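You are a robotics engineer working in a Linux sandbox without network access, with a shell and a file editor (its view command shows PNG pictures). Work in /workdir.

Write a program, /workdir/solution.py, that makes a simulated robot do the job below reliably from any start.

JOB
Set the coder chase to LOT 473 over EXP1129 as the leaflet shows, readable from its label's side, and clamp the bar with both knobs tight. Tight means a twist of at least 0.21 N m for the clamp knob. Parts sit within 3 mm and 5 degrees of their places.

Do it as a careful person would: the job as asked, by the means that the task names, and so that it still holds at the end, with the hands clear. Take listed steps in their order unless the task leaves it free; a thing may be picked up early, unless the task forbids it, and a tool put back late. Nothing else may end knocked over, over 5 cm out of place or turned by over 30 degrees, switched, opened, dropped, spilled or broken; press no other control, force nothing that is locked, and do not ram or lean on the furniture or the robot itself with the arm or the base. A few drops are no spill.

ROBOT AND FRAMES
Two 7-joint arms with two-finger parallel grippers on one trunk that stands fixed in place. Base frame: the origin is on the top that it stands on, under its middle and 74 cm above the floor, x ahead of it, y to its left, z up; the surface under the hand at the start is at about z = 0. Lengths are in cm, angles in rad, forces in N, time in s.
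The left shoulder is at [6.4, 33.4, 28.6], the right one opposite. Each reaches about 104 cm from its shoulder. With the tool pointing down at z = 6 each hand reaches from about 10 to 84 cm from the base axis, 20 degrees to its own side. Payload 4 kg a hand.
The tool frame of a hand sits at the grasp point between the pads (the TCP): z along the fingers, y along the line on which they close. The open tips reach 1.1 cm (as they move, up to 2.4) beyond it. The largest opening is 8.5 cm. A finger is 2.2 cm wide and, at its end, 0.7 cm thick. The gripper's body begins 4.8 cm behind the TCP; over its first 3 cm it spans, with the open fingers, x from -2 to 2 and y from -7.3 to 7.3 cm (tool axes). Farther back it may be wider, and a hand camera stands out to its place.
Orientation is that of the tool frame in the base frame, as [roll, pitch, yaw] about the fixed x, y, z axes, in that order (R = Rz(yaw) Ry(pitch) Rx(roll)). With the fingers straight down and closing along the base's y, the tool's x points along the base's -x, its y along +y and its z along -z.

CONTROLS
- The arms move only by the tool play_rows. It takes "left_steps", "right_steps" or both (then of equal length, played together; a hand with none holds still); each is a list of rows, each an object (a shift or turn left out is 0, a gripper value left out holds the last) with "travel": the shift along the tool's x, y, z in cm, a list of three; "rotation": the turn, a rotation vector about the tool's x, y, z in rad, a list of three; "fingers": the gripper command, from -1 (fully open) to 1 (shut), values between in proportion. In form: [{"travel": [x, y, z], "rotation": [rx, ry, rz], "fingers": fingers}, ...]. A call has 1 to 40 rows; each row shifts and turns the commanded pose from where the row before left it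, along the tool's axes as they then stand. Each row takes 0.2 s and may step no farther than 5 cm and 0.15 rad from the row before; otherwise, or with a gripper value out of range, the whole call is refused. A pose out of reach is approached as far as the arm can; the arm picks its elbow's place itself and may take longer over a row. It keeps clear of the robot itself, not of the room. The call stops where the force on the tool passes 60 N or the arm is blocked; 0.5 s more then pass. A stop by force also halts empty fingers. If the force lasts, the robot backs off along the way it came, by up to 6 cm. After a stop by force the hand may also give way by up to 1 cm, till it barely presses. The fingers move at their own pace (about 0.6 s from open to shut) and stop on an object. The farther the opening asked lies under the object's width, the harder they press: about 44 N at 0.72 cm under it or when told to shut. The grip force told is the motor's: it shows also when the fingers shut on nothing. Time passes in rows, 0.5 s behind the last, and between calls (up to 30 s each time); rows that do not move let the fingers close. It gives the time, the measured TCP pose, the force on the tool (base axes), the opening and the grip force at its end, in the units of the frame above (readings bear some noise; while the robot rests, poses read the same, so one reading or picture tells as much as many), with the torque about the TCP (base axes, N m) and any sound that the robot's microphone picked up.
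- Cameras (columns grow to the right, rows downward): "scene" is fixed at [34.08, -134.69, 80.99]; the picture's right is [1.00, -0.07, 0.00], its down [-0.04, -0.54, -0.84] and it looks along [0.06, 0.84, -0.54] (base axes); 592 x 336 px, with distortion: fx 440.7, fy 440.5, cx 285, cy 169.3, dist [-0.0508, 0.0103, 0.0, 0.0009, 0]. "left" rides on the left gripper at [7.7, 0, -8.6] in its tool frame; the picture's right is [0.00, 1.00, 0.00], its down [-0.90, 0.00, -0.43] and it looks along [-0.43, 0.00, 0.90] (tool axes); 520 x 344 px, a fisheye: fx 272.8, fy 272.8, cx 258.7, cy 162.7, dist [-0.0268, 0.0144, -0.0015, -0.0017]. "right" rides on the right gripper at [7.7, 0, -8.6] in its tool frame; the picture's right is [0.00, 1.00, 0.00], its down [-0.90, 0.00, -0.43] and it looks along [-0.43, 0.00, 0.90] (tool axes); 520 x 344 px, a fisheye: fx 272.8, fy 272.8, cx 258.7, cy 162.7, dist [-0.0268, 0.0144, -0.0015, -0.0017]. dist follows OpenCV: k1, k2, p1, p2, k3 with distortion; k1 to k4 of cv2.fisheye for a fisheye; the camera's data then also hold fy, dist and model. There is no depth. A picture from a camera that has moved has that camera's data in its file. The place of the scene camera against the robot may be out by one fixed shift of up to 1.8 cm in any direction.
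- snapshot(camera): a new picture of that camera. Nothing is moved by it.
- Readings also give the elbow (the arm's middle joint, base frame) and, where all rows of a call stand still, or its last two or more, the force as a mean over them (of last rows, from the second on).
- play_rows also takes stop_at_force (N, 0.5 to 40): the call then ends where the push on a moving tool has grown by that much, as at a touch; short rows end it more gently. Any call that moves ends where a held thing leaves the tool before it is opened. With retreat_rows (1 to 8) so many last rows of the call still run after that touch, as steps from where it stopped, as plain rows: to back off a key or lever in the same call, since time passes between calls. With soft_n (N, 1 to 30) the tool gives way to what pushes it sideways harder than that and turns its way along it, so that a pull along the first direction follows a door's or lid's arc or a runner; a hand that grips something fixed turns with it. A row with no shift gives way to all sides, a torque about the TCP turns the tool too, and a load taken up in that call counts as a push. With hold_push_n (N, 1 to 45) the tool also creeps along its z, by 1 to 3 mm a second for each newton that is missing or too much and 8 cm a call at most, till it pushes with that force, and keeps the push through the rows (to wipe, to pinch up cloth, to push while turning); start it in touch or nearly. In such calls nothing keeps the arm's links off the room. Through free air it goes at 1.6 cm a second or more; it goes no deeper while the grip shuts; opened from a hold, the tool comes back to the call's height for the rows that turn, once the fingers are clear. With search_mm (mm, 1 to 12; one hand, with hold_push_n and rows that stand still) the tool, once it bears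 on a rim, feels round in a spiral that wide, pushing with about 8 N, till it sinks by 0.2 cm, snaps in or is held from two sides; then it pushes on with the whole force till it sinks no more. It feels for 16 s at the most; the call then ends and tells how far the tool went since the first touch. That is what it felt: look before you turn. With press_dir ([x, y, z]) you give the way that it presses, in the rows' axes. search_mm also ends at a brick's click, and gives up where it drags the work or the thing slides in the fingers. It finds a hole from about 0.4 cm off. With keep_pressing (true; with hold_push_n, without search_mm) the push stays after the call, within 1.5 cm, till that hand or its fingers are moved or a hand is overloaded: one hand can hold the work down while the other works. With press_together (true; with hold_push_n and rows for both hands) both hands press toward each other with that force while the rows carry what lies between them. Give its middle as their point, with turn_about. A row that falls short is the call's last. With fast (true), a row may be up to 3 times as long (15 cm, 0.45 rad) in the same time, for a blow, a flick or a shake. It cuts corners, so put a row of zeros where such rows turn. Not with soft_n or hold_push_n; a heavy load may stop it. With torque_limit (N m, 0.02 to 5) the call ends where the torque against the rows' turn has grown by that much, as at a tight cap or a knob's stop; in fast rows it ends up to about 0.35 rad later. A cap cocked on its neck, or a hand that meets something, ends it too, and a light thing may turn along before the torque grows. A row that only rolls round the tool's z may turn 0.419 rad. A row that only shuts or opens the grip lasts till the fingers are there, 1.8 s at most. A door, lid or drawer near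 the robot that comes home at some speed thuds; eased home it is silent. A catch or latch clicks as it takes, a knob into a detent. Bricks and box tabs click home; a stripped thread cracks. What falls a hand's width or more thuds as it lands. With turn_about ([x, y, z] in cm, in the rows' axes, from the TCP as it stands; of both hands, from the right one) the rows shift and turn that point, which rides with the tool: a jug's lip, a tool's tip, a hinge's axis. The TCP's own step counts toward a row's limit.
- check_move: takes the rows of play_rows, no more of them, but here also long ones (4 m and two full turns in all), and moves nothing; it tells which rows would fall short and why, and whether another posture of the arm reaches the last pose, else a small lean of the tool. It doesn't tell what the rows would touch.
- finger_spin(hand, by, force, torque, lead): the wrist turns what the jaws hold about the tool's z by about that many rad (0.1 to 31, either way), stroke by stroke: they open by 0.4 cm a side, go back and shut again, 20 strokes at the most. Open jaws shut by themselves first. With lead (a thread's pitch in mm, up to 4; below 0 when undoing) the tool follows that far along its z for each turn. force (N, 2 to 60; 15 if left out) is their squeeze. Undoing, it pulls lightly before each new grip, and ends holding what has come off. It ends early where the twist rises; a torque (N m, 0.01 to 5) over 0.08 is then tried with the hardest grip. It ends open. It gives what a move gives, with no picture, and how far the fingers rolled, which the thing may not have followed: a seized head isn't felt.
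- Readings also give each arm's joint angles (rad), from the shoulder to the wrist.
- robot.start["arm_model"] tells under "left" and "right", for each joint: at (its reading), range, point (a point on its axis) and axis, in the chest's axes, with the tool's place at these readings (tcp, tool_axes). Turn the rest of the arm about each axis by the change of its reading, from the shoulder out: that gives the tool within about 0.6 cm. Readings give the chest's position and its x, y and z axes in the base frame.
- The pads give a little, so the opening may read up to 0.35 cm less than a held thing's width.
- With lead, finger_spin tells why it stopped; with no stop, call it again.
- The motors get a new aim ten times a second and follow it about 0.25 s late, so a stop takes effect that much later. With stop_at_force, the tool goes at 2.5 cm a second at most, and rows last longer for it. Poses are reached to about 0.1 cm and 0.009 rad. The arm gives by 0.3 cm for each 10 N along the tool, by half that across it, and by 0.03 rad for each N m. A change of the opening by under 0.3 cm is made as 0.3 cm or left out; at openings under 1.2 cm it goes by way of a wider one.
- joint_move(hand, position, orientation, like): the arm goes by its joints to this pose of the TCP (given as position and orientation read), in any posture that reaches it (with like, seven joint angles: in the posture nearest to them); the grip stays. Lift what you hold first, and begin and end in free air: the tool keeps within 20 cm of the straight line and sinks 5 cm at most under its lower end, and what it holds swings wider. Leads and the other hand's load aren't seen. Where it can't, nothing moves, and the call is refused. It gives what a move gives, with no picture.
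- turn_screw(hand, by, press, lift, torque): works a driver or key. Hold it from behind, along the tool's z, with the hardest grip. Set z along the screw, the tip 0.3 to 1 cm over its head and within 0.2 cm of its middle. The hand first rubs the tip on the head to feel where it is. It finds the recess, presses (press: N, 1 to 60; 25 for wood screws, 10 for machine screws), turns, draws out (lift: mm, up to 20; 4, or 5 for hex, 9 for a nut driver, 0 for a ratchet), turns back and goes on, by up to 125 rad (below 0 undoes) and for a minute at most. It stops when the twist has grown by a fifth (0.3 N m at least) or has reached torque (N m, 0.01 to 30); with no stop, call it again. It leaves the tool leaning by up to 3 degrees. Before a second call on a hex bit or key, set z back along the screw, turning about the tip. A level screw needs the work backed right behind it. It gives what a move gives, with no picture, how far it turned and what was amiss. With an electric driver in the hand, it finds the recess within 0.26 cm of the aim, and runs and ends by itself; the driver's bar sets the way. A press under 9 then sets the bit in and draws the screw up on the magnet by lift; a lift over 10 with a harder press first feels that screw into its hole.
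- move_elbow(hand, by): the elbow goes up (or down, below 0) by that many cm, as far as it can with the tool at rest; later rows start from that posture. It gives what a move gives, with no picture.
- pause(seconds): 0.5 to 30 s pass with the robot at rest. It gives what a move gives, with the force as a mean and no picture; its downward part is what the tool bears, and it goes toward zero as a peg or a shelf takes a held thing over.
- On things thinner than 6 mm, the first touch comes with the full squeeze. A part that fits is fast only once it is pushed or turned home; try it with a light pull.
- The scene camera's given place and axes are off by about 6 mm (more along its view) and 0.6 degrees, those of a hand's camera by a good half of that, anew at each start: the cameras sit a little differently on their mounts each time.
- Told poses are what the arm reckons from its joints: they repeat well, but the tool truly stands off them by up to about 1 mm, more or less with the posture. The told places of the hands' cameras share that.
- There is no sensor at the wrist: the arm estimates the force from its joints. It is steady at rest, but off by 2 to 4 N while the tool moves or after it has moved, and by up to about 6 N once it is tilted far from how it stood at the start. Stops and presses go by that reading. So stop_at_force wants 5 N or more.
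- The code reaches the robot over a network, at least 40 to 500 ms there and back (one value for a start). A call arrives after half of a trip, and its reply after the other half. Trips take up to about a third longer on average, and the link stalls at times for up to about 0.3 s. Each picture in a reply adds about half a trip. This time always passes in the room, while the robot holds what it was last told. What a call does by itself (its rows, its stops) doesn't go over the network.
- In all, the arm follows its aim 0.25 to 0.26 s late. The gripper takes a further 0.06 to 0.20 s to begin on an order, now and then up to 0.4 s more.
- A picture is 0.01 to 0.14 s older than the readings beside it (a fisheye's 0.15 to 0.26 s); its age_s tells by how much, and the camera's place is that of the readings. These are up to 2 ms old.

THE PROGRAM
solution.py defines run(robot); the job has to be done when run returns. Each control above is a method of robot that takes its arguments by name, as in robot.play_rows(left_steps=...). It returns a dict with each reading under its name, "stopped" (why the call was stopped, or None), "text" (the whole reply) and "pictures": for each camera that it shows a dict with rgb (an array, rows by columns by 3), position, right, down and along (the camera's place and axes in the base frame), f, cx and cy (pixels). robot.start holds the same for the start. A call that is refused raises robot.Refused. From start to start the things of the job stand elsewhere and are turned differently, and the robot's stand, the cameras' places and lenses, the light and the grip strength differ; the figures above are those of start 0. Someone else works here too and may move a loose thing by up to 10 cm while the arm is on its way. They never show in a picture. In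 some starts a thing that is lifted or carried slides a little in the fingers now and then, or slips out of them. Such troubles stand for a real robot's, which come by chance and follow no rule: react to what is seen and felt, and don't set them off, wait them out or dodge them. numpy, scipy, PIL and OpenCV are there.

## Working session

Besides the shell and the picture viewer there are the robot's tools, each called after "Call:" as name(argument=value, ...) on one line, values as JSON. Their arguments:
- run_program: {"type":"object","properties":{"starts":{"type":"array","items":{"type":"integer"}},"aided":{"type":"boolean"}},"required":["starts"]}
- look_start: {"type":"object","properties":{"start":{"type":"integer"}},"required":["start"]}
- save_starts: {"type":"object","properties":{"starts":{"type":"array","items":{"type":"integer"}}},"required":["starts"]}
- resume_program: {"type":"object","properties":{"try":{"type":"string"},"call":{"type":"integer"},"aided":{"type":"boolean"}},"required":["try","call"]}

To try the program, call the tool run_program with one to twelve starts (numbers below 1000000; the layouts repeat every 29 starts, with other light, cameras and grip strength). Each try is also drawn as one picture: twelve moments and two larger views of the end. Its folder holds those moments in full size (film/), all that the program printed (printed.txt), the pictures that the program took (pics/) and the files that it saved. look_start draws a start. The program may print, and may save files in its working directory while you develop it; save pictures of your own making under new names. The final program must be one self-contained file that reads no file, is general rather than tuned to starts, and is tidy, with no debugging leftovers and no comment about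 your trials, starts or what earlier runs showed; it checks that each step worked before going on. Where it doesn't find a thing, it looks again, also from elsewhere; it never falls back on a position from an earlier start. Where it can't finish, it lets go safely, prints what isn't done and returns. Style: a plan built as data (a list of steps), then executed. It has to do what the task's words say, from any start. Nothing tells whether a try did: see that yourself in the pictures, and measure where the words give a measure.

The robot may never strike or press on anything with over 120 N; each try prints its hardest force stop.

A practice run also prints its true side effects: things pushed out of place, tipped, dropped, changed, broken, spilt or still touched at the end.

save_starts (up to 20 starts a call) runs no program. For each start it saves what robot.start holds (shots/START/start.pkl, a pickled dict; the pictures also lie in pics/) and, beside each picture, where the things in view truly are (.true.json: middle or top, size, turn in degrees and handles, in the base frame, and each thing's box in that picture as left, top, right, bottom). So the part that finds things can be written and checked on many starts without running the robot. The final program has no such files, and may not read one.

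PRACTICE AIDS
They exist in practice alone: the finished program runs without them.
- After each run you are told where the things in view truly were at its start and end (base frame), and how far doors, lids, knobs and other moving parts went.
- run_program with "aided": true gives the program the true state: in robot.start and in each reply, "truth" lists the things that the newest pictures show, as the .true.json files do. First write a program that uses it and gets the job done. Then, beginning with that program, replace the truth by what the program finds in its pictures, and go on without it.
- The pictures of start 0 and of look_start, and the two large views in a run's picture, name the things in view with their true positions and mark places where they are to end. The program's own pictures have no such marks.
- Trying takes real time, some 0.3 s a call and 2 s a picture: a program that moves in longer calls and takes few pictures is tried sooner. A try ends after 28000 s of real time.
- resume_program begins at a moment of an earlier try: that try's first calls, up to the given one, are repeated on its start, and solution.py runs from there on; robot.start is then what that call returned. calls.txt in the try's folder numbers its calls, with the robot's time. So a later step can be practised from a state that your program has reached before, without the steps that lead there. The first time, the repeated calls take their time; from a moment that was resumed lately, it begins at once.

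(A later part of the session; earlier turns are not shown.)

```bash
cd /workdir; cat dev/p6_hand.py dev/p7_cell.py
```

```text
# ---------------------------------------------------------------- moving a hand

TRAVEL_FLOOR, HOVER, LONGEST_HOP = 7.4, 8.0, 0.8
NO_BALLS = np.zeros((0, 4))


def finger_command(opening):
    return float(np.clip(1 - 2 * opening / FULL_OPENING, -1, 1))


def rows_along(start, tools, pace):
    """Rows from the start through poses that lie close together; pace is the share of the longest allowed step."""
    def size(a, b):
        return max(np.divide(apart(a, b), (4.6, 0.14))) / pace

    rows, at = [], start
    for tool, later in zip(tools, [*tools[1:], None]):
        if later is None or size(at, later) > 1:
            count = math.ceil(size(at, tool) + 1e-9)
            stops = [at] + [between(at, tool, (i + 1) / count) for i in range(count)]
            rows += [{"travel": step[:3, 3].tolist(), "rotation": turn_vector(step[:3, :3]).tolist()}
                     for step in (inverse(a) @ b for a, b in zip(stops, stops[1:]))]
            at = tool
    return rows


def way_out(tool, rise=0.0):
    """Poses from a grip up to where the hand may travel: straight up by rise, then back along the fingers."""
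    back = (HOVER - rise) / max(-tool[2, 2], 0.5)
    return np.array([raised(tool, z) for z in np.arange(0, rise, 0.75)]
                    + [raised(tool, rise) @ frame((0, 0, -z)) for z in np.linspace(0, back, 9)])


class Hand:
    """One arm with its gripper, its camera and the part that it holds."""

    def __init__(self, cell, name):
        self.cell, self.name, self.robot = cell, name, cell.robot
        self.arm = Arm(name, cell.robot.start)
        camera = Picture(cell.robot.start["pictures"][name], [])
        self.camera = inverse(self.tool) @ camera.told
        self.mount, self.calibrated = np.eye(4), False
        self.tint, self.last_picture = None, camera
        self.rest, self.failures = None, []
        self.berth, self.load, self.held_at = None, None, None

    def reading(self, key):
        return np.array(self.cell.readings[f"{self.name}_{key}"], float)

    @property
    def other(self):
        return next(hand for hand in self.cell.hands if hand is not self)

    @property
    def tool(self):
        return frame(self.reading("position"), Rotation.from_euler("xyz", self.reading("orientation")).as_rotvec())

    @property
    def opening(self):
        return float(self.reading("gripper_width"))

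    def solids(self, tool=None):
        """The arm and hand as they stand, or as they would with the tool at that pose."""
        elbow = self.reading("elbow") if tool is None else self.arm.links(self.arm.posture(tool[None]))[1][0]
        tool = self.tool if tool is None else tool
        return self.arm.solids(tool, elbow) + [box(tool, (-2.2, -7.3, -10), (2.2, 7.3, 2)),
                                               box(tool, (-6.5, -5, -19), (10, 5, -8))]

    def blockers(self, tool, opening):
        """What hides things from the hand's own camera."""
        return [*self.cell.fixtures, *self.arm.column(), *self.other.arm.column(), *finger_boxes(tool, opening)]

    def slack(self, poses, opening, load=NO_BALLS, among=None, other=None):
        """How much room each tool pose, or posture, has to spare; below zero it is too close or out of reach.

        A travelling hand stays above all that is low.  One that works among low solids keeps clear of each.
        Unless its solids are given, the other arm is taken to rest.
        """
        postures = self.arm.posture(poses) if poses.ndim == 3 else poses
        tools, elbows, wrists = self.arm.links(postures)
        balls = np.vstack([hand_balls(opening), load])
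        centres = tools[:, None, :3, 3] + balls[:, :3] @ tools[:, :3, :3].transpose(0, 2, 1)
        links, link_radii = self.arm.link_balls(elbows, wrists)
        own = len(balls) - len(load)
        margin = 1.0 if among is None else 0.0
        gaps = [20 * self.arm.room(postures)]
        gaps += [(solid.distance(centres) - balls[:, 3]).min(axis=1) - 1 - margin for solid in self.arm.column()]
        other = self.other.solids(self.other.rest) if other is None else other
        for solid, keep in [(s, 0.8) for s in self.cell.fixtures + other[:2]] + [(s, 2.0) for s in other[2:]]:
            gaps.append((solid.distance(centres) - balls[:, 3]).min(axis=1) - keep - margin)
            gaps.append((solid.distance(links) - link_radii).min(axis=1) - keep + 0.3)
        if among is None:
            gaps.append((centres[..., 2] - balls[:, 3]).min(axis=1) - TRAVEL_FLOOR)
        else:
            gaps.append((centres[:, :own, 2] - balls[:own, 3]).min(axis=1) - 0.1)
            gaps += [(solid.distance(centres) - balls[:, 3]).min(axis=1) - 0.25 for solid in among]
        return np.min(gaps, axis=0)

    def shunned(self, tool):
        """What speaks against a pose because the hand has failed to get to one like it."""
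        return 4.0 * sum(max(np.divide(apart(tool, failed), (3, 0.1))) < 1 for failed in self.failures)

    def load_balls(self):
        return NO_BALLS if self.load is None else self.load.balls(self.held_at)

    def route(self, goal, opening):
        """A short way to the goal through free air, as the postures between which the joints go straight."""
        other, load = self.other.solids(), self.load_balls()

        def slack(postures):
            return self.slack(postures, opening, load, other=other)

        ends = np.array([self.reading("joint angles"), self.arm.posture(goal[None])[0]])
        least = min(slack(ends).min(), 0) - 0.15
        if slack(sweep(*ends)).min() > least:
            return ends
        dice = np.random.default_rng(0)
        near = np.array([self.arm.polar(self.tool), self.arm.polar(goal)])[dice.integers(0, 2, (300, 6)), np.arange(6)]
        near += dice.normal(0, 1, near.shape) * (0.3, 8, 8, 0.8, 0.1, 0.1) * dice.random((300, 1)) + (0, 0, 4, 0, 0, 0)
        far = dice.uniform((-2.6, 24, 16, -2.8, 0, 0), (2.6, 60, 46, 2.8, 0, 0), (150, 6))
        nodes = self.arm.posture(self.arm.from_polar(np.vstack([near, far])))
        nodes = np.vstack([ends, nodes[slack(nodes) > 0.3]])
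        costs = np.linalg.norm((nodes[:, None] - nodes) * (LEVERS + 20), axis=-1)
        queue, done, tests = [(costs[0, n] + costs[n, 1], costs[0, n], n, [0]) for n in range(2, len(nodes))], {0}, 0
        heapq.heapify(queue)
        while queue and tests < 1500:
            _, cost, node, path = heapq.heappop(queue)
            if node in done:
                continue
            tests += 1
            if slack(sweep(nodes[path[-1]], nodes[node])).min() <= least:
                continue
            if node == 1:
                return nodes[path + [node]]
            done.add(node)
            for n in set(range(1, len(nodes))) - done:
                total = cost + costs[node, n] + 5
                heapq.heappush(queue, (total + 2 * costs[n, 1], total, n, path + [node]))
        raise Trouble(f"no free way for the {self.name} hand")

    def call(self, control, **arguments):
        try:
            self.cell.readings = reply = getattr(self.robot, control)(**arguments)
        except self.robot.Refused as refusal:
            raise Trouble(f"{control} was refused: {refusal}") from refusal
        if self.load is not None:
            self.load.pose = self.tool @ self.held_at
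            if self.opening < self.berth.grip.width - 0.7:
                part, self.load = self.load, None
                self.cell.forget(part)
                raise Trouble(f"{part} slipped out of the fingers")
        return reply

    def play(self, rows, **options):
        return self.call("play_rows", **{f"{self.name}_steps": rows}, **options)

    def follow(self, tools, pace=1.0, opening=None):
        """Moves through poses in free air, after the robot has confirmed that it reaches them."""
        tools = list(tools)
        while tools:
            count = len(tools)
            while len(rows_along(self.tool, tools[:count], pace)) > 38:
                count = count * 3 // 4
            rows, tools = rows_along(self.tool, tools[:count], pace) + [{}], tools[count:]
            verdict = self.robot.check_move(**{f"{self.name}_steps": rows})["text"]
            if "fall short" in verdict:
                raise Trouble(verdict)
            if opening is not None:
                rows[0]["fingers"] = finger_command(opening)
            stopped = self.play(rows)["stopped"]
            if stopped:
                raise Trouble(f"the {self.name} hand was stopped: {stopped}")

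    def feel(self, tools, force=8.0):
        """Moves slowly through poses; tells whether it got to the last without touching anything."""
        stopped = self.play(rows_along(self.tool, list(tools), 0.25) + [{}], stop_at_force=force)["stopped"]
        D('feel', six(inverse(tools[-1]) @ self.tool), self.reading("contact_force"))  #D
        return not stopped and apart(self.tool, tools[-1])[0] < 0.45

    def hop(self, tool, posture):
        """Goes by its joints to a pose near by, and takes up that posture there."""
        orientation = Rotation.from_matrix(tool[:3, :3]).as_euler("xyz")
        stopped = self.call("joint_move", hand=self.name, position=tool[:3, 3].tolist(),
                            orientation=orientation.tolist(), like=posture.tolist())["stopped"]
        if np.abs(posture - self.reading("joint angles")).max() > 0.2: D('posture', self.name, posture, self.reading("joint angles"))  #D
        if stopped:
            raise Trouble(f"the {self.name} hand was stopped: {stopped}")

    def travel(self, goal, opening=None):
        """Goes to a pose above the parts, with the other arm out of the way."""
        if self.rest is not goal:
            self.other.withdraw()
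            self.cell.busy = self
        if opening is not None and abs(opening - self.opening) > 0.2:
            self.set_fingers(opening)
        try:
            route = self.route(goal, self.opening)
            for a, b in zip(route, route[1:]):
                postures = np.linspace(a, b, math.ceil(np.abs(b - a)[:6].max() / LONGEST_HOP + 1e-9) + 1)[1:]
                for tool, posture in zip(self.arm.links(postures)[0], postures):
                    self.hop(tool, posture)
        except Trouble:
            self.failures.append(goal)
            raise

    def withdraw(self):
        if self.rest is not None and max(np.divide(apart(self.tool, self.rest), (2, 0.2))) > 1:
            self.travel(self.rest)

    def set_fingers(self, opening):
        self.play([{"fingers": finger_command(opening)}])

    def leave(self):
        """Goes up from its berth, the way that has room, to where it may travel."""
        top = self.berth.way_in()[0][2, 3]
        if self.tool[2, 3] < top - 0.5:
            way = way_out(self.tool, self.berth.rise)
            self.follow(way[1:max(np.count_nonzero(way[:, 2, 3] < top + 0.3), 2)], 0.5)

    def let_go(self):
        self.load = None
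        self.set_fingers(self.berth.opening)
        self.leave()

    def picture(self):
        data = self.robot.snapshot(camera=self.name)["pictures"][self.name]
        blockers = self.blockers(self.tool, self.opening) + self.other.solids() + self.solids()[2:4]
        self.last_picture = picture = Picture(data, blockers, self.tint)
        picture.pose = picture.told @ self.mount
        picture.tool = picture.told @ inverse(self.camera)
        return picture

    def preview(self, tool, opening):
        """A stand-in for the picture from that pose, to tell what it would show."""
        picture = copy.copy(self.last_picture)
        picture.pose, picture.blockers = tool @ self.camera, self.blockers(tool, opening)
        return picture


# ---------------------------------------------------------------- knowing where things are

NEEDED = collections.Counter([*"LOT473EXP1129", "bar", "knob", "knob"])
READABLE = 6.5


def aimed(spot, yaw, lean, distance, camera):
    """The tool pose that shows the spot above the fingers, at that distance from the camera."""
    tool = pointing_down(0, 0, 0, yaw, lean)
    return shifted(tool, spot - apply(tool @ camera, np.array([0, -0.15, 0.99]) * distance))


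class Cell:
    """The robot and what it knows of the bench."""

    def __init__(self, robot):
        self.robot, self.readings = robot, robot.start
        self.fixtures, self.trays, self.parts, self.pictures = list(MAST), [], [], []
        self.leaflet, self.top, self.chase = None, None, Part("chase", np.eye(4))
        self.filled, self.last_seen, self.busy = {}, {}, None
        self.bank = sign_bank()
        self.hands = [Hand(self, name) for name in ("left", "right")]

    def loose(self):
        return [p for p in self.parts if not p.placed and p is not self.chase
                and all(p is not hand.load for hand in self.hands)]

    def low_solids(self, near, without=(), reach=26):
        """The solids of the trays and parts round a pose."""
        solids = self.trays + [solid for part in self.parts if part not in without for solid in part.solids()]
        return [solid for solid in solids if solid.distance(near[:3, 3]) < reach]

    def scene_picture(self, data):
        return Picture(data, self.fixtures + [solid for hand in self.hands for solid in hand.solids()])

    def look_round(self):
        """Both hands draw in, rise and turn; that shows the leaflet, the wall, the trays and the bench's top."""
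        pictures = self.pictures or [self.scene_picture(self.robot.start["pictures"]["scene"])]
        height, spin = (46, 1.1) if len(pictures) // 7 % 2 else (38, 2.1)
        for hand in self.hands:
            bearing, _, _, now = hand.arm.polar(hand.tool)[:4]
            tools = hand.arm.from_polar(np.array([(bearing, 33, height, angle, 0, 0)
                                                  for angle in (now, math.copysign(spin, now))]))
            hand.follow(tools[:1])
            hand.hop(tools[1], hand.arm.posture(tools)[1])
        pictures.append(self.scene_picture(self.robot.snapshot(camera="scene")["pictures"]["scene"]))
        for hand in self.hands:
            own, step = [hand.picture()], frame(rotvec=hand.arm.polar(hand.tool)[3] * UP)
            for _ in range(2):
                hand.follow([hand.tool @ step])
                own.append(hand.picture())
            hand.tint = np.median([picture.tint for picture in own])
            pictures += own
        self.pictures, self.leaflet = pictures, find_leaflet(pictures)
        if self.leaflet is None:
            raise Trouble("the leaflet is not in sight")
        for picture in pictures:
            picture.blockers += leaflet_solids(self.leaflet)
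        wall = find_wall(pictures, self.leaflet)
        self.fixtures = MAST + leaflet_solids(self.leaflet) + [box(wall, (-200, 0, -10), (200, 50, 200))]
        half = np.array([*TRAY_HALF, 0]) + 0.4
        self.trays = [box(tray, -half, (*half[:2], TRAY_TOP)) for tray in find_trays(pictures)]
        self.top = mosaic(pictures, REACHED, lambda p: bench_shows(p, REACHED))[0] > 0.5
        self.choose_rests()

    def choose_rests(self):
        """Each arm rests high up and swung away from the other one as far as the wall lets it."""
        for hand in self.hands:
            tools = hand.arm.from_polar(np.array([(bearing, 41, 41, 0, 0, 0) for bearing in span(1.2, 0.05)]))
            room = hand.slack(tools, FULL_OPENING, other=[])
            clear = np.linalg.norm(tools[:, :3, 3] - hand.other.arm.shoulder, axis=1)
            hand.rest = tools[np.argmax(50 * np.minimum(room, 2) + clear)]

    def view(self, targets, weights, spots, distance, hands=None, avoid=()):
        """Takes a picture from where a hand sees most of the targets sharply; avoid lists yaws already used."""
        sharp = 0.7 * self.hands[0].last_picture.focal[0] / distance
        options = []
        for hand in hands or self.hands:
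            views = list(itertools.product(spots, np.arange(0, 2 * math.pi, math.pi / 8), (0.0, 0.3, 0.7, -0.35)))
            tools = np.array([aimed(*view, distance, hand.camera) for view in views])
            postures = hand.arm.posture(tools)
            moves = np.linalg.norm((postures - hand.reading("joint angles")) * (50, 50, 30, 40, 20, 20, 25), axis=1)
            free = hand.slack(postures, hand.opening, hand.load_balls()) > 0.5
            for (_, yaw, lean), tool, move in itertools.compress(zip(views, tools, moves), free):
                picture = hand.preview(tool, hand.opening)
                gain = weights @ (picture.sees(targets) * np.clip(picture.sharpness(targets) / sharp, 0, 1) ** 4)
                effort = move + 150 * abs(lean - 0.1)
                fresh = min([abs(wrap(yaw - used)) for used in avoid] + [2.0]) / 2
                options.append((gain * fresh / (1 + effort / 400), hand, tool))
        for worth, hand, tool in sorted(options, key=lambda option: -option[0])[:12]:
            with contextlib.suppress(Trouble):
                if worth > 0:
                    hand.travel(tool)
                    return hand.picture()
        raise Trouble("no camera gets a view")

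    def forget(self, part):
        """The part is not where it was thought to be; older pictures would mislead the search for it."""
        D('forget', str(part), xyy(part.pose))  #D
        if part in self.parts:
            self.parts.remove(part)
        self.last_seen[part.sign or part.kind], self.pictures = part.pose, []

    def take_in(self, picture):
        """Notes and returns the blocks and knobs that a picture shows; forgets parts where it shows the bare bench."""
        fixed = self.trays + [solid for part in self.parts if part not in self.loose() for solid in part.solids()]
        for part in self.loose():
            face = part.face()
            if (picture.sharpness(face).min() > 5 and picture.sees(face, fixed).all()
                    and bench_shows(picture, face).all() and np.ptp(picture.at(picture.light, face)) < 0.25):
                self.forget(part)
        shown = []
        for seen in find_blocks(picture, self.bank) + find_knobs(picture, fixed):
            foot = seen.pose[:3, 3] * (1, 1, 0.6)
            if any(tray.distance(foot) < 0 for tray in self.trays):
                seen.sign = "spare"
            elif any(solid.distance(foot) < 0.4 for solid in fixed + self.fixtures):
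                continue
            same = [p for p in self.loose() if p.kind == seen.kind and apart(p.pose, seen.pose)[0] < 1.9]
            if not same:
                D('new', seen.kind, seen.sign, xyy(seen.pose), seen.match, seen.sharpness)  #D
                self.parts.append(seen)
            elif same[0] not in shown and seen.sharpness > min(same[0].sharpness, READABLE):
                if seen.kind == "knob":
                    seen.pose[:3, :3] = same[0].pose[:3, :3]
                vars(same[0]).update(vars(seen))
            shown += same[:1] or [seen]
        return shown

    def lacking(self):
        return NEEDED - collections.Counter(part.sign or part.kind for part in self.parts)

    def spot_plates(self):
        """Tells the chase and the bar, where they are not known, from all the latest pictures together."""
        if self.pictures and self.chase not in self.parts:
            pose, score = find_chase(self.pictures)
            D('chase', xyy(pose), score)  #D
            if score > 70:
                self.move_chase(pose)
                self.parts = [part for part in self.parts if part.placed
                              or self.chase.solids()[0].distance(part.pose[:3, 3] * (1, 1, 0)) > 0] + [self.chase]
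        if self.pictures and self.chase in self.parts and self.lacking()["bar"]:
            pose, score = find_bar(self.pictures, self.chase.solids() + self.trays)
            D('bar', xyy(pose), score)  #D
            if score > 80:
                self.parts.append(Part("bar", pose))

    def search(self, found, near=None):
        """Looks over the bench from close by, from a spot outward, until found() holds."""
        points = apply(self.leaflet, lattice(span(57, 3), np.arange(-57, 12, 3), TYPE_HEIGHT)).reshape(-1, 3)
        points = points[np.all([solid.distance(points) > 1 for solid in self.fixtures + self.trays], axis=0)]
        centre = apply(self.leaflet, (0, -20, 0)) if near is None else near[:3, 3]
        away = np.linalg.norm(points - centre, axis=1)
        weights = 1 / (1 + (away / (40 if near is None else 12)) ** 4)
        on_top = cv2.morphologyEx(self.top.astype(np.uint8), cv2.MORPH_CLOSE, np.ones((41, 41), np.uint8))
        weights *= 0.05 + on_top[lattice_index(REACHED, points)]
        crowd = np.exp(-(np.linalg.norm(points[:, None] - points, axis=-1) / 10) ** 2)
        for _ in range(24):
            self.spot_plates()
            if found():
                return True
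            spots = points[np.argsort(-crowd @ weights)[[0, 6]]]
            try:
                picture = self.view(points, weights, spots, 30)
            except Trouble:
                weights *= 1 - crowd[np.argmax(crowd @ weights)]
                continue
            self.pictures = self.pictures[-20:] + [picture]
            if self.chase in self.parts:
                self.take_in(picture)
            weights *= np.where(picture.sees(points) & (picture.sharpness(points) > READABLE), 0.03, 1.0)
        return found()

    def on_chase(self):
        """What stands up from the chase, in the chase's axes."""
        return self.chase.boxes()[1:] + [Box(inverse(self.chase.pose) @ solid.pose, solid.half)
                                         for part in self.parts if part.placed for solid in part.solids()]

    def fit_chase(self, picture):
        """Corrects the chase's pose, and that of what is set in it, from a picture taken above it."""
        pose, met = fit_outlines([picture], self.chase.pose, chase_outlines(self.filled),
                                 (0.3, 0.3, 0.02, 0.001, 0.001, 0.02), (0.5, 0.25, 0.15), self.on_chase())
        D('chase fit', six(inverse(self.chase.pose) @ pose), met)  #D
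        if met[:2].sum() < (1.1 if len(self.filled) < 8 else 0.55):
            self.forget(self.chase)
            raise Trouble("the chase is not where it was")
        self.move_chase(pose)

    def move_chase(self, pose):
        for part in self.parts:
            if part.placed:
                part.pose = pose @ inverse(self.chase.pose) @ part.pose
        self.chase.pose = pose

    def calibrate(self, hand):
        """Finds how the hand's camera truly sits on its mount, from pictures of the chase from all round."""
        targets = apply(self.chase.pose, lattice(span(12, 2), span(5, 2.5))).reshape(-1, 3)
        pictures = []
        for x, distance in ((-4, 27), (4, 27), (0, 21), (0, 24)):
            used = [yaw_of(picture.tool) for picture in pictures]
            pictures.append(self.view(targets, np.ones(len(targets)), apply(self.chase.pose, [(x, 0, 0)]), distance,
                                      [hand], used))
        pose = self.chase.pose if self.filled else label_in_front(pictures, self.chase.pose)
        mount, pose, met = fit_mount(pictures, pose, chase_outlines(self.filled), self.on_chase())
        D('mount', hand.name, six(mount), six(pose), met)  #D
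        if met < 0.5:
            self.forget(self.chase)
            raise Trouble("the chase is not where it was")
        hand.mount, hand.calibrated = mount, True
        self.move_chase(pose)
```

```bash
cd /workdir; cat dev/p5_parts.py
```

```text
# ---------------------------------------------------------------- the parts
# Each part's pose has its origin in the middle of its top face.  The chase's x runs along its rows and its label
# lies toward -y; a block's sign stands upright toward +y.

CHASE_HALF, CHASE_TOP = (12.03, 5.25), 2.7
PITCH, ROW_OFFSET, POCKET_HALF = 2.25, 2.6, (0.76, 0.95)
LABEL_Y, LABEL_HALF = -4.52, (4.44, 0.45)
STUD_X, SHOULDER, STUD_TIP = 10.2, 1.5, 4.0
HEAD_HALF, SHANK_HALF, HEAD_HEIGHT, TYPE_HEIGHT = (1.0, 1.4), (0.75, 0.95), 1.5, 3.8
BAR_HALF, BAR_HEIGHT, BAR_HOLE = (11.8, 1.5), 1.0, 0.4
KNOB_RADIUS, KNOB_HEIGHT, KNOB_BORE = 1.6, 1.9, 0.55

# How the parts rest on a spot of the bench.  A block that is not upright counts as a part of the kind "fallen".
UPRIGHT = {"type": frame((0, 0, TYPE_HEIGHT)), "bar": frame((0, 0, BAR_HEIGHT)), "knob": frame((0, 0, KNOB_HEIGHT))}
LYING = [frame((0, -TYPE_HEIGHT / 2, HEAD_HALF[1]), (math.pi / 2, 0, 0)),
         frame((TYPE_HEIGHT / 2, 0, HEAD_HALF[0]), (0, math.pi / 2, 0))]
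ON_ITS_HEAD = frame(rotvec=(math.pi, 0, 0))
POCKETS = [(row, column) for row in (0, 1) for column in range(7)]

# The white signs, as strokes through points (x, y, x, y, ...) on the top face, in 0.1 mm.  F, 5 and 8 are spare type.
UNDERLINE = (-55, -92, 55, -92)
SIGNS = {
    "L": [(-39, 75, -41, -50, 42, -50)],
    "O": [(-15, 72, -44, 48, -51, -2, -32, -42, 7, -53, 41, -33, 52, 16, 39, 57, 9, 72)],
    "T": [(-51, 71, 51, 71), (0, 71, 0, -53)],
    "E": [(44, 71, -46, 72, -47, -50, 49, -50), (-40, 12, 38, 11)],
    "X": [(-42, 74, 45, -52), (40, 74, -46, -54)],
    "P": [(-44, -54, -47, 71, 18, 70, 44, 56, 45, 20, 20, 1, -40, 0)],
    "F": [(44, 74, -40, 72, -37, -54), (-36, 4, 42, 4)],
    "1": [(-38, 54, 3, 74, 0, -40), (-38, -51, 38, -51)],
    "2": [(-34, 49, -20, 67, 9, 71, 34, 59, 35, 26, -23, -25, -38, -52, 41, -51)],
    "3": [(-35, 51, -16, 70, 23, 67, 37, 45, 17, 11, -4, 10, 15, 11, 41, -20, 27, -48, -13, -52, -38, -31)],
    "4": [(25, -52, 23, 81, -51, -19, 46, -23)],
    "5": [(35, 73, -29, 74, -34, 15, 12, 25, 36, 11, 40, -28, 17, -50, -16, -50, -37, -32)],
    "7": [(-39, 70, 41, 70, -5, -12, -14, -54)],
    "8": [(-21, 19, -39, 57, -23, 78, 10, 82, 35, 65, 24, 22, -19, 21, -40, -13, -28, -37, 0, -50, 30, -40, 43, -10,
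           19, 22)],
    "9": [(41, 10, -14, -1, -34, 16, -33, 55, -9, 71, 19, 68, 35, 48, 37, -21, 18, -48, -12, -52, -32, -39)],
}
STROKE, UNDERLINE_STROKE = 0.148, 0.097


@dataclass(eq=False)
class Part:
    kind: str
    pose: np.ndarray
    sign: str = ""
    match: float = 0.0
    sharpness: float = 0.0
    placed: bool = False
    look: np.ndarray = None

    def __str__(self):
        return "the fallen block" if self.kind == "fallen" else f"the {self.kind} {self.sign}".strip()

    def likes(self, pose):
        """The poses at which it is just as it is at the given one."""
        count = {"type": 1, "fallen": 2, "bar": 2, "knob": 12}[self.kind]
        return [pose @ flat(0, 0, 2 * math.pi * i / count) for i in range(count)]

    def boxes(self):
        """Its shape, in its own axes."""
        own = np.eye(4)
        if self.kind in ("type", "fallen"):
            return [box(own, (-HEAD_HALF[0], -HEAD_HALF[1], -HEAD_HEIGHT), (*HEAD_HALF, 0)),
                    box(own, (-SHANK_HALF[0], -SHANK_HALF[1], -TYPE_HEIGHT), (*SHANK_HALF, -HEAD_HEIGHT))]
        if self.kind == "bar":
            return [box(own, (-BAR_HALF[0], -BAR_HALF[1], -BAR_HEIGHT), (*BAR_HALF, 0))]
        if self.kind == "knob":
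            return [box(flat(0, 0, yaw), (-1.4, -0.8, -KNOB_HEIGHT), (1.4, 0.8, 0)) for yaw in (0, 1.05, 2.1)]
        return [box(own, (-CHASE_HALF[0], -CHASE_HALF[1], -CHASE_TOP), (*CHASE_HALF, -0.02)),
                *(box(own, (x - 0.6, -0.6, 0), (x + 0.6, 0.6, STUD_TIP)) for x in (-STUD_X, STUD_X))]

    def solids(self):
        return [Box(self.pose @ b.pose, b.half) for b in self.boxes()]

    def face(self):
        """Points spread over the middle of its top, or of its head where that has fallen."""
        depth = HEAD_HEIGHT / 2 if self.kind == "fallen" else 0
        return apply(self.pose, lattice(span(0.8, 0.2), span(0.8, 0.2), -depth).reshape(-1, 3))

    def balls(self, pose):
        """Balls (x, y, z, radius) that cover it while it is carried at that pose."""
        if self.kind in ("type", "fallen"):
            balls = np.array([(0, y, -0.8, 1.25) for y in (-0.55, 0.55)] + [(0, 0, -2.7, 1.1)])
        elif self.kind == "bar":
            balls = np.array([(x, y, -0.4, 0.75) for x in span(11.2, 1.4) for y in (-0.85, 0.85)])
        else:
            balls = np.array([(0.7 * math.cos(a), 0.7 * math.sin(a), -0.95, 0.95) for a in span(2.4, 1.2)])
        return np.c_[apply(pose, balls[:, :3]), balls[:, 3]]


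def pocket_place(pocket):
    """Where a block's top is when it sits in that pocket, in the chase's axes; row 0 is the upper line."""
    row, column = pocket
    return frame(((column - 3) * PITCH, ROW_OFFSET * (1 - 2 * row), HEAD_HEIGHT))


# ---------------------------------------------------------------- finding the parts

FACE = lattice(span(1.6, 0.05), span(1.6, 0.05))


def stroke_cover(stroke, half_width):
    points = np.reshape(stroke, (-1, 2)) / 100
    distance = np.min([rod((*a, 0), (*b, 0), half_width).distance(FACE) for a, b in zip(points, points[1:])], axis=0)
    return np.clip(0.5 - distance / 0.05, 0, 1)


SIGN_IMAGES = {sign: np.max([stroke_cover(s, STROKE) for s in strokes] + [stroke_cover(UNDERLINE, UNDERLINE_STROKE)],
                            axis=0).astype(np.float32) for sign, strokes in SIGNS.items()}


def normalised(rows):
    rows = rows - rows.mean(axis=-1, keepdims=True)
    return rows / (np.linalg.norm(rows, axis=-1, keepdims=True) + 1e-6)


def sign_bank():
    """Every sign at every 10 degrees, as rows to be compared with a round patch."""
    disc = np.linalg.norm(FACE[::2, ::2], axis=-1) < 1.32
    names, rows = [], []
    for (sign, image), degrees in itertools.product(SIGN_IMAGES.items(), range(0, 360, 10)):
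        turned = cv2.warpAffine(blur(image, 2.6), cv2.getRotationMatrix2D((32, 32), -degrees, 1), image.shape)
        names.append((sign, math.radians(degrees)))
        rows.append(turned[::2, ::2][disc])
    return disc, names, normalised(np.array(rows))


def face_look(picture, pose, points=FACE):
    """The picture's values at points on a block's top."""
    return picture.exactly(picture.rgb[..., 1], apply(pose, points))


def fit_sign(picture, pose, sign, spread, look=None, starts=((0, 0, 0),)):
    """The pose near the given one at which the sign best matches the picture, and how well it does (up to 1).

    Gloss and shadows on the face don't count.  look is the same face from an earlier picture, if there is one; where
    that shows the block to be just where it was, the pose stays.
    """
    spread = np.array(spread, float)
    used = within(FACE[..., 0], FACE[..., 1], HEAD_HALF[0] - 0.15, HEAD_HALF[1] - 0.2) > 0.5
    used &= np.indices(used.shape).sum(axis=0) % 2 == 0
    seen = picture.sees(apply(pose, FACE[used]))
    if seen.mean() < 0.6:
        return pose, 0.0
    known = look is not None
    if not known:
        look = blur(SIGN_IMAGES[sign], 0.6 + 17 * np.linalg.norm(pose[:3, 3] - picture.eye) / picture.focal[0])
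    points, look = FACE[used][seen], look[used][seen]
    x, y = points[:, :2].T
    shades = [x ** i * y ** j for i in range(4) for j in range(4 - i)]
    basis = np.linalg.qr(np.array(shades + [look, look * x, look * y]).T)[0]
    shading, strokes = basis[:, :len(shades)], basis[:, len(shades):]

    def unexplained(values):
        shown = face_look(picture, nudged(pose, values * spread), points)
        shown = normalised(shown - shading @ (shown @ shading))
        return shown - strokes @ (shown @ strokes) * (shown @ look > 0)

    values = best_fit(unexplained, spread, starts, 70)
    stayed, moved = (math.sqrt(max(1 - np.linalg.norm(unexplained(v)) ** 2, 0)) for v in (np.zeros(6), values))
    return (pose, stayed) if known and stayed > moved - 0.01 else (nudged(pose, values * spread), moved)


def read_block(picture, spot, bank):
    """The standing block whose sign shows at about that spot."""
    disc, names, rows = bank
    patch = picture.at(picture.rgb[..., 1].copy(), lattice(span(2.4, 0.1), span(2.4, 0.1)) + spot)
    strokes = cv2.morphologyEx(patch, cv2.MORPH_TOPHAT, cv2.getStructuringElement(cv2.MORPH_ELLIPSE, (9, 9)))
    windows = np.lib.stride_tricks.sliding_window_view(strokes[3:-3, 3:-3], disc.shape)
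    scores = normalised(windows[..., disc]) @ rows.T
    red = np.median(picture.at(picture.blue, lattice(span(0.8, 0.1), span(0.8, 0.1)) + spot)) < -0.5
    scores[..., [sign.isalpha() != red for sign, _ in names]] = -1
    tried, best = [], Part("type", frame(spot))
    for index in np.argsort(-scores.max(axis=(0, 1)))[:40]:
        sign, yaw = names[index]
        row, column = np.unravel_index(scores[..., index].argmax(), scores.shape[:2])
        if len(tried) == 4 or scores[row, column, index] < 0.5:
            break
        if not any(sign == s and abs(wrap(yaw - y)) < 0.6 for s, y in tried):
            tried.append((sign, yaw))
            start = flat(spot[0] + 0.1 * (column - 5), spot[1] + 0.1 * (row - 5), yaw, spot[2])
            pose, match = fit_sign(picture, start, sign, (0.3, 0.3, 0, 0, 0, 0.2))
            if match > best.match:
                best = Part("type", pose, sign, match, picture.sharpness(spot))
    return best


def area_in_view(picture, z, step, reach=42):
    """A lattice at that height round the point below the camera."""
    return lattice(span(reach, step) + picture.eye[0], span(reach, step) + picture.eye[1], z)


def peaks(values, points, least, gap):
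    """The points at which the values are highest within the gap, best first."""
    size = 2 * round(gap / (points[0, 1, 0] - points[0, 0, 0])) + 1
    top = (values >= cv2.dilate(values, np.ones((size, size), np.uint8))) & (values > least)
    return points[top][np.argsort(-values[top])]


def find_blocks(picture, bank):
    """The standing blocks that a picture shows: a bright spot of fine strokes, not blue, within a darker rim."""
    points = area_in_view(picture, TYPE_HEIGHT, 0.15, min(42, 1.4 * picture.eye[2]))
    light = picture.at(picture.light, points)
    spot = blur(light, 3.0) - blur(light, 6.0)
    strokes = blur(np.maximum(light - blur(light, 2.0), 0), 3.0)
    likely = np.sqrt(np.maximum(spot * strokes, 0)) * (blur(picture.at(picture.blue, points), 3.0) < -0.1)
    spots = peaks(likely * (picture.sharpness(points) > 4.5), points, 0.03, 1.0)
    spots = [spot for spot in spots[:120] if picture.sees(spot + lattice((-1.1, 1.1), (-1.1, 1.1))).all()]
    return [block for block in (read_block(picture, spot, bank) for spot in spots[:40]) if block.match > 0.86]


def silhouette(pose, eye, points):
    """What a block at that pose hides from the eye of a lattice of points on the bench."""
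    image, step = np.zeros(points.shape[:2], np.float32), points[0, 1, 0] - points[0, 0, 0]
    for solid in Part("type", pose).solids():
        corners = apply(solid.pose, (solid.half - 0.05) * list(itertools.product((-1, 1), repeat=3)))
        ground = eye + (corners - eye) * (eye[2] / (eye[2] - corners[:, 2:]))
        hull = cv2.convexHull(np.int32(16 * (ground - points[0, 0])[:, :2] / step))
        cv2.fillConvexPoly(image, hull, 1, shift=4)
    return image


def fit_silhouette(picture, spot, also):
    """The block, upright or fallen, whose outline best matches the blot that the picture shows over that spot."""
    points = lattice(span(5, 0.06), span(5, 0.06)) + spot
    blue, seen = picture.at(picture.blue, points), picture.sees(points, also)
    blot = np.clip(blue / np.median(blue[75:92, 75:92]), 0, 1) * seen
    labels = cv2.connectedComponents(cv2.morphologyEx(np.uint8(blot > 0.5), cv2.MORPH_OPEN, np.ones((7, 7))))[1]
    blot *= cv2.dilate(np.uint8(labels == max(labels[83, 83], 1)), np.ones((9, 9)))
    blot = np.clip(2 * blot - 0.5, 0, 1)

    def mismatch(values, rest):
        cover = silhouette(flat(*values) @ rest, picture.eye, points)
        hidden = 0.15 * (cover * ~seen).sum()
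        return (np.abs(cover * seen - blot).sum() + hidden) / (np.maximum(cover * seen, blot).sum() + hidden + 1)

    fits = []
    for rest in (UPRIGHT["type"], *LYING, ON_ITS_HEAD):
        below = spot + (picture.eye - spot) * 1.8 / picture.eye[2]
        starts = sorted(((*below[:2], yaw) for yaw in span(3, 0.25)), key=lambda values: mismatch(values, rest))
        starts = [starts[0], next(start for start in starts if abs(wrap(start[2] - starts[0][2])) > 2)]
        for start in starts:
            simplex = start + np.vstack([np.zeros(3), np.diag((0.4, 0.4, 0.2))])
            fit = minimize(mismatch, start, (rest,), "Nelder-Mead", options={"initial_simplex": simplex, "maxfev": 70})
            fits.append((1 - fit.fun, rest is UPRIGHT["type"], flat(*fit.x) @ rest))
    D('  silhouette', spot[:2], np.array([fit[0] for fit in fits]))  #D
    match, upright, pose = max(fits, key=lambda fit: fit[0])
    return Part("type" if upright else "fallen", pose, "", match, picture.sharpness(spot))


def find_fallen(picture, known):
    """The fallen blocks that a picture shows on the bench: red or black blots of that shape, beside the known solids."""
    points, also = area_in_view(picture, 0, 0.2, min(42, 1.2 * picture.eye[2])), [s.grown(0.25) for s in known]
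    dark = (picture.at(picture.blue, points) < -0.1) & (picture.at(picture.light, points) < -0.45)
    dark[dark] = picture.sees(points[dark], also) & (picture.sharpness(points[dark]) > 5)
    count, labels = cv2.connectedComponents(cv2.morphologyEx(np.uint8(dark), cv2.MORPH_OPEN, np.ones((4, 4))))
    blots = [points[labels == label] for label in range(1, count)]
    found = [fit_silhouette(picture, blot.mean(axis=0), also) for blot in blots if 4 < len(blot) * 0.2 ** 2 < 24]
    return [part for part in found if part.kind == "fallen" and part.match > 0.8]


def chase_outlines(filled):
    pockets = [side for pocket in POCKETS if pocket not in filled
               for side in rectangle(*pocket_place(pocket)[:2, 3], 0, *POCKET_HALF)]
    return [Outline.of("light", pockets, 0.4, 0.06), Outline.of("blue", rectangle(0, 0, 0, *CHASE_HALF), 0.8, 0.025, rim=True),
            Outline.of("blue", rectangle(0, LABEL_Y, 0, *LABEL_HALF, 0.15), 0.6, 0.04, -1)]


def find_chase(pictures):
    """The chase by its two rows of dark pockets or heads on a grey plate, and how well it shows (100 is plainly)."""
    points = REACHED + CHASE_TOP * UP

    def dark(picture):
        return np.clip(picture.at(blur(picture.light, 9) - picture.light, points), -0.3, 0.3)

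    def grey(picture):
        return np.abs(picture.at(picture.blue, points) + 0.3) < 0.18

    def plate(x, y, yaw):
        rows, top = within(x, np.abs(y) - ROW_OFFSET, 3.5 * PITCH, POCKET_HALF[1]), within(x, y, *CHASE_HALF)
        around = within(x, y, CHASE_HALF[0] + 1.5, CHASE_HALF[1] + 1.5)
        return 4 * (rows - top * rows.sum() / top.sum()), 0.5 * (2 * top - around - rows)
    plate.radius = 15.5

    layers = [mosaic(pictures, points, feature)[0] for feature in (dark, grey)]
    score, pose = best_matches(layers, plate, points, np.radians(np.arange(0, 180, 2)))[0]
    return label_in_front(pictures, raised(pose, CHASE_TOP)), score


def label_in_front(pictures, pose):
    """The chase's pose, turned half round if its blue label shows on the other side."""
    def blueness(way):
        strip = apply(way, lattice(span(LABEL_HALF[0], 0.2), span(0.8, 0.2) + LABEL_Y))
        return mosaic(pictures, strip, lambda p: np.clip(p.at(p.blue, strip) - 0.08, 0, 0.2))[0].mean()

    return max((pose @ flat(0, 0, yaw) for yaw in (0, math.pi)), key=blueness)


BAR_RIM = Outline.of("blue", rectangle(0, 0, 0, *BAR_HALF), 0.7, 0.02, rim=True)
BAR_EDGES = Outline.of("light", rectangle(0, 0, 0, *BAR_HALF), 0.5, 0.03, 0, rim=True)
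BAR_HOLES = Outline.of("light", circle(-STUD_X, 0, 0, BAR_HOLE) + circle(STUD_X, 0, 0, BAR_HOLE), 1, 0.04)


def find_bar(pictures, also):
    """The bar: a grey strip of its size on the blue top."""
    points = REACHED + BAR_HEIGHT * UP

    def grey(picture):
        return 2.0 * ((np.abs(picture.at(picture.blue, points) + 0.3) < 0.18) & (picture.at(picture.light, points) > -0.5)) - 1

    def strip(x, y, yaw):
        return [2 * within(x, y, *BAR_HALF) - within(x, y, BAR_HALF[0] + 1.5, BAR_HALF[1] + 1.3)]
    strip.radius = 14

    layer = mosaic(pictures, points, grey, also)[0]
    score, pose = best_matches([layer], strip, points, np.radians(np.arange(0, 180, 2)))[0]
    return raised(pose, BAR_HEIGHT), score


def fit_knob(picture, pose, spread, starts):
    """The pose near the given one at which the knob's brass bore best matches the picture, and how well it does."""
    spread, points = np.array(spread, float), FACE[::2, ::2].reshape(-1, 3)
    points = points[np.linalg.norm(points, axis=1) < 1.05]
    look = normalised(np.clip(np.linalg.norm(points, axis=1) - KNOB_BORE, -0.15, 0.15))

    def unexplained(values):
        return normalised(np.clip(picture.exactly(picture.blue, apply(nudged(pose, values * spread), points)),
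                                  -0.3, 0.5)) - look

    values = best_fit(unexplained, spread, starts, 25)
    return nudged(pose, values * spread), 1 - np.linalg.norm(unexplained(values)) ** 2 / 2


def find_knobs(picture, also):
    """The knobs that a picture shows: round spots of a deeper blue than the bench's, with a brass bore."""
    points = area_in_view(picture, KNOB_HEIGHT - 0.4, 0.2, min(42, 1.4 * picture.eye[2]))
    deep = picture.at(picture.blue, points) > 0.25
    starts, knobs = lattice(span(1, 0.2), span(1, 0.2)).reshape(-1, 3), []
    for spot in peaks(blur(deep, 4.0) * (picture.sharpness(points) > 3.5), points, 0.45, 2.0):
        if picture.sees(spot + lattice((-1, 1), (-1, 1)), also).all():
            pose, match = fit_knob(picture, frame((*spot[:2], KNOB_HEIGHT)), (0.3, 0.3, 0, 0, 0, 0), starts)
            knobs.append(Part("knob", pose, "", match, picture.sharpness(spot)))
    return [knob for knob in knobs if knob.match > 0.6]


def fit_part(picture, part, pose, spread):
    """The part's pose in a picture from close by, and whether it truly shows there.

    spread says how far the given pose may be off along and about the part's own axes.
    """
    steps = [span(2.5 * s, 0.15) if s > 0.12 else [0] for s in spread[:3]]
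    starts = list(itertools.product(*steps))
    if part.kind == "type":
        pose, match = fit_sign(picture, pose, part.sign, spread, part.look, starts)
    elif part.kind == "knob":
        pose, match = fit_knob(picture, pose, spread, starts)
    else:
        reaches = [reach for reach in (1.2, 0.6, 0.3, 0.15) if reach <= 2 * max(spread[1], spread[2] / 2, 0.15)]
        pose, met = fit_outlines([picture], pose, [BAR_RIM, BAR_EDGES, BAR_HOLES], spread, reaches)
        D('  bar met', met)  #D
        match = max(met[:2])
    D('  fit', part.kind, part.sign, match)  #D
    return pose, match > {"type": 0.85, "knob": 0.8, "bar": 0.65}[part.kind]
```

```bash
cd /workdir; cat dev/p8_grips.py
```

```text
# ---------------------------------------------------------------- choosing grips

RELAY_COST = 3.0
STROKE_ANGLE = 2 * math.pi / 5


@dataclass(eq=False)
class Grip:
    """The tool's pose in a part's axes, the width between the fingers, and how much is to be said against it."""
    tool: np.ndarray
    width: float
    cost: float


def pinch(point, yaw, lean, beyond, width, cost):
    """The grip whose finger tips reach so far beyond a point of the part."""
    return Grip(pointing_down(*point, yaw, lean) @ frame((0, 0, beyond - tip_reach(width))), width, cost)


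def block_grips():
    """The best grip takes the head by its ends, a little to the right, so the fingers pass the block set before it."""
    for quarter in range(4):
        yaw, width = quarter * math.pi / 2, 2 * HEAD_HALF[1 - quarter % 2]
        if quarter % 2 == 0:
            yield pinch((0.25, 0, -0.75), yaw, 0, 0.45, width, 0)
        for lean in (0, 0.16, 0.32, 0.48, 0.64, 0.79, -0.16, -0.32, -0.55, -0.79):
            yield pinch((0, 0, -0.75), yaw, lean, 0.15, width, 0.5 + 2 * abs(lean) + (lean < 0))


def fallen_grips():
    """Aslant, a lying block can be stood up and one on its head laid down; other grips only get it to a better place."""
    for quarter, side in itertools.product(range(4), (1, -1)):
        yaw, across = quarter * math.pi / 2, 1 - quarter % 2
        for lean, cost in ((0.79, 0), (0.68, 0.3), (0.9, 0.3), (1.2, 1), (1.57, 1), (1.95, 1.2), (2.36, 1.5)):
            yield pinch((0, 0, -0.75), yaw, side * lean, -0.1, 2 * HEAD_HALF[across], cost)
        for lean, cost in ((2.36, 0), (2.75, 1)):
            yield pinch((0, 0, -2.7), yaw, side * lean, 0.1, 2 * SHANK_HALF[across], cost)
        for lean in (0, 0.5, -0.5):
            lengthways = pinch((0, 0, 0), side * math.pi / 2, lean, 0, TYPE_HEIGHT, 1.5 + abs(lean))
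            lengthways.tool = flat(0, 0, yaw, -TYPE_HEIGHT / 2) @ frame(rotvec=(0, math.pi / 2, 0)) @ lengthways.tool
            yield lengthways


GRIPS = {
    "type": list(block_grips()),
    "fallen": list(fallen_grips()),
    "bar": [pinch((x, 0, -0.5), 0, lean, 0.22 - 0.8 * lean, 2 * BAR_HALF[1], x - 1.8 + 8 * lean)
            for x in (1.8, 3.2, 4.6) for lean in (0, 0.2)],
    "knob": [pinch((0, 0, 0.45 * abs(lean) - 0.95), 0, lean, 0.3, 3.0, 5 * abs(lean))
             for lean in (0, 0.25, -0.25, 0.5, 0.65, 0.79)],
}


@dataclass(eq=False)
class Berth:
    """A hand at a part that has the given pose, with the opening and the way out for which there is room."""
    hand: Hand
    grip: Grip
    pose: np.ndarray
    opening: float
    rise: float
    cost: float

    def way_in(self, pose=None):
        return way_out((self.pose if pose is None else pose) @ self.grip.tool, self.rise)[::-1]


def from_above(pose, grip):
    return (pose @ grip.tool)[2, 2] < -0.6


def berths(cell, part, poses, hands=None, grips=None, plays=(2.0, 1.2, 0.7), rises=(4.3, 1.0), cost=0.0, nearer=0.0):
    """All the ways in which a hand can stand at the part, were it at one of these poses.

    With nearer, the fingers may come that much closer to the things round it.
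    """
    among, found = [solid.grown(-nearer) for solid in cell.low_solids(poses[0], [part])], []
    for hand, pose, grip in itertools.product(hands or cell.hands, poses, grips or GRIPS[part.kind]):
        tool, load = pose @ grip.tool, part.balls(inverse(grip.tool))
        if not from_above(pose, grip) or hand.arm.room(hand.arm.posture(tool[None]))[0] < 0:
            continue
        for rise, play in itertools.product(rises, plays):
            way = way_out(tool, rise)
            slack = min(hand.slack(way, grip.width + play, among=among).min(),
                        hand.slack(way[:1], grip.width, among=among)[0])
            if slack > 0 and hand.slack(way[-1:], grip.width + play, load)[0] > -1:
                reach = hand.arm.room(hand.arm.posture(way)).min()
                price = cost + grip.cost + 0.5 * (plays[0] - play) + 0.2 * (rises[0] - rise) + max(1 - 8 * reach, 0)
                found.append(Berth(hand, grip, pose, grip.width + play, rise, price + hand.shunned(way[-1])))
                break
    return sorted(found, key=lambda berth: berth.cost)


def taking_berths(cell, part, poses, hands=None, grips=None):
    return berths(cell, part, poses, hands, grips) or berths(cell, part, poses, hands, grips, (0.6,), nearer=0.4)


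def free_spots(cell, part, towards):
    """Spots of bare bench with room to set the part down and take it up again, the handiest first."""
    radius = 15 if part.kind == "bar" else 5
    bare = cv2.erode(cv2.morphologyEx(cell.top.astype(np.uint8), cv2.MORPH_CLOSE, np.ones((13, 13), np.uint8)),
                     cv2.getStructuringElement(cv2.MORPH_ELLIPSE, (21, 21)))
    spots = REACHED[::6, ::6][bare[::6, ::6] > 0]
    solids = cell.fixtures + [hand.arm.column()[0] for hand in cell.hands] + cell.low_solids(part.pose, [part], 200)
    room = np.min([solid.distance(spots + 2 * UP) for solid in solids], axis=0)
    detour = np.linalg.norm(spots - part.pose[:3, 3], axis=1) + np.linalg.norm(spots - towards[:3, 3], axis=1)
    order = np.argsort(detour - 8 * np.minimum(room, radius + 3))
    return spots[order][room[order] > (3 if part.kind == "bar" else radius)]


def resting_poses(cell, part, spot, rest):
    """The poses in which the part has room to rest on that spot."""
    solids = cell.low_solids(frame(spot), [part]) + cell.fixtures
    poses = [flat(*spot[:2], yaw) @ rest for yaw in np.arange(0, 2 * math.pi, math.pi / 4)]
    return [pose for pose in poses if min(solid.distance(part.balls(pose)[:, :3]).min() for solid in solids) > 3]


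def roomy_berths(cell, part, poses, hands=None, grips=None):
    return berths(cell, part, poses, hands, grips, (2.0,), (4.3,))


@dataclass
class Carry:
    """A hand takes a part at one berth and leaves it at another."""
    cost: float = math.inf
    take: Berth = None
    leave: Berth = None

    def or_cheaper(self, cell, take, leave, later=0.0):
        hand = take.hand
        spin = np.ptp(hand.arm.posture(np.array([take.pose, leave.pose]) @ take.grip.tool)[:, 6])
        cost = take.cost + leave.cost + later + 0.4 * (hand is not cell.busy) + (not hand.calibrated) + 0.05 * spin
        return Carry(cost, take, leave) if cost < self.cost else self


def plan_relay(cell, part, takes, rest, towards, onward, best, fair):
    """The best carry so far, or a cheaper one to a free spot, where onward(pose) tells the cost of going on.

    The longer the search lasts, the more it settles for above a fair cost.
    """
    takes = [take for take in takes if from_above(rest, take.grip)][:6]
    for count, spot in enumerate(free_spots(cell, part, towards)[:150] if takes else ()):
        if best.cost < fair + count / 15:
            break
        for pose in resting_poses(cell, part, spot, rest):
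            later = onward(pose) + RELAY_COST
            for take in takes if later < best.cost else ():
                for leave in roomy_berths(cell, part, [pose], [take.hand], [take.grip]):
                    best = best.or_cheaper(cell, take, leave, later)
    return best


def plan_carry(cell, part, ends):
    """How to carry the part to one of the ends, or to a free spot for a change of grip."""
    def onward(pose):
        return next((again.cost + end.cost for end in ends[:4]
                     for again in roomy_berths(cell, part, part.likes(pose), [end.hand], [end.grip])), math.inf)

    takes, best = taking_berths(cell, part, part.likes(part.pose)), Carry()
    if not takes or not ends:
        raise Trouble(f"no hand has room to {'set' if takes else 'take'} {part}")
    for take, end in itertools.product(takes, ends):
        if take.hand is end.hand and take.grip is end.grip:
            best = best.or_cheaper(cell, take, end)
    fair = takes[0].cost + ends[0].cost + ends[0].grip.cost + RELAY_COST + 1.5
    best = plan_relay(cell, part, takes, UPRIGHT[part.kind], ends[0].pose, onward, best, fair)
    if best.take is None:
        raise Trouble(f"there is no way to carry {part}")
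    return best


def plan_righting(cell, part):
    """How to stand a fallen block up or, failing that, to lay it where that can be done."""
    aslant = [grip for grip in GRIPS["fallen"] if from_above(UPRIGHT["type"], grip)]
    takes, best = taking_berths(cell, part, part.likes(part.pose)), Carry()
    for rest, grips in ((UPRIGHT["type"], GRIPS["type"][:1]), (LYING[0], aslant), (LYING[1], aslant)):
        def onward(pose):
            return min((berth.cost for berth in roomy_berths(cell, part, part.likes(pose), None, grips)),
                       default=math.inf)
        best = plan_relay(cell, part, takes, rest, part.pose, onward, best, RELAY_COST + 4)
        if best.take is not None:
            return best
    raise Trouble(f"no hand has room to take {part}")


def spare_berth(cell, hand):
    """Where the hand can put the part that it holds on the bench."""
    part, grip = hand.load, hand.berth.grip
    rest = next(rest for rest in (UPRIGHT.get(part.kind, UPRIGHT["type"]), *LYING, ON_ITS_HEAD,
                                  *(lying @ flat(0, 0, math.pi) for lying in LYING)) if from_above(rest, grip))
    for spot in free_spots(cell, part, part.pose)[:100]:
        poses = resting_poses(cell, part, spot, rest)
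        found = poses and roomy_berths(cell, part, poses, [hand], [grip])
        if found:
            return min(found, key=lambda berth: berth.cost + apart(berth.pose, part.pose)[1])
    raise Trouble(f"there is no room to put {part} down")


def pocket_berths(cell, part, seat):
    """Where the fingers have no room beside the other blocks, they let go above them and the block slides home."""
    found = berths(cell, part, [seat], plays=(0.8,), rises=(3.0,))
    for short in (1.15, 1.5):
        early = berths(cell, part, [raised(seat, short)], plays=(0.8,), rises=(3 - short,), cost=4 * short)
        found += [berth for berth in early if not any(b.hand is berth.hand and b.grip is berth.grip for b in found)]
    return sorted(found, key=lambda berth: berth.cost)


def bar_berths(cell, part, seat):
    return berths(cell, part, part.likes(seat), plays=(1.2,), rises=(3.3,))


def knob_berths(cell, part, seat):
    return berths(cell, part, part.likes(seat), None, GRIPS["knob"][:4], (1.2,), (3.0,))


def stroke(knob, grip):
    """The tool's poses as it turns a knob clockwise, from half a stroke before its pose to half a stroke behind."""
    return np.array([knob @ flat(0, 0, -angle) @ grip.tool for angle in span(STROKE_ANGLE / 2, STROKE_ANGLE / 10)])


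def turning_berths(cell, part, seat):
    """The berths at a knob on its stud that leave room for a stroke, the roomiest first."""
    found, among = [], cell.low_solids(seat, [part])
    for berth in knob_berths(cell, part, seat):
        hand, tools = berth.hand, stroke(berth.pose, berth.grip)
        if hand.slack(tools, berth.opening, among=among).min() > 0:
            room = hand.slack(np.array([raised(tool, 2) for tool in tools]), berth.opening, among=[]).min()
            berth.cost += max(1 - room / 2, 0) + 0.3 * (hand is not cell.busy) + 1.0 * (not hand.calibrated)
            found.append(berth)
    return sorted(found, key=lambda berth: berth.cost)
```

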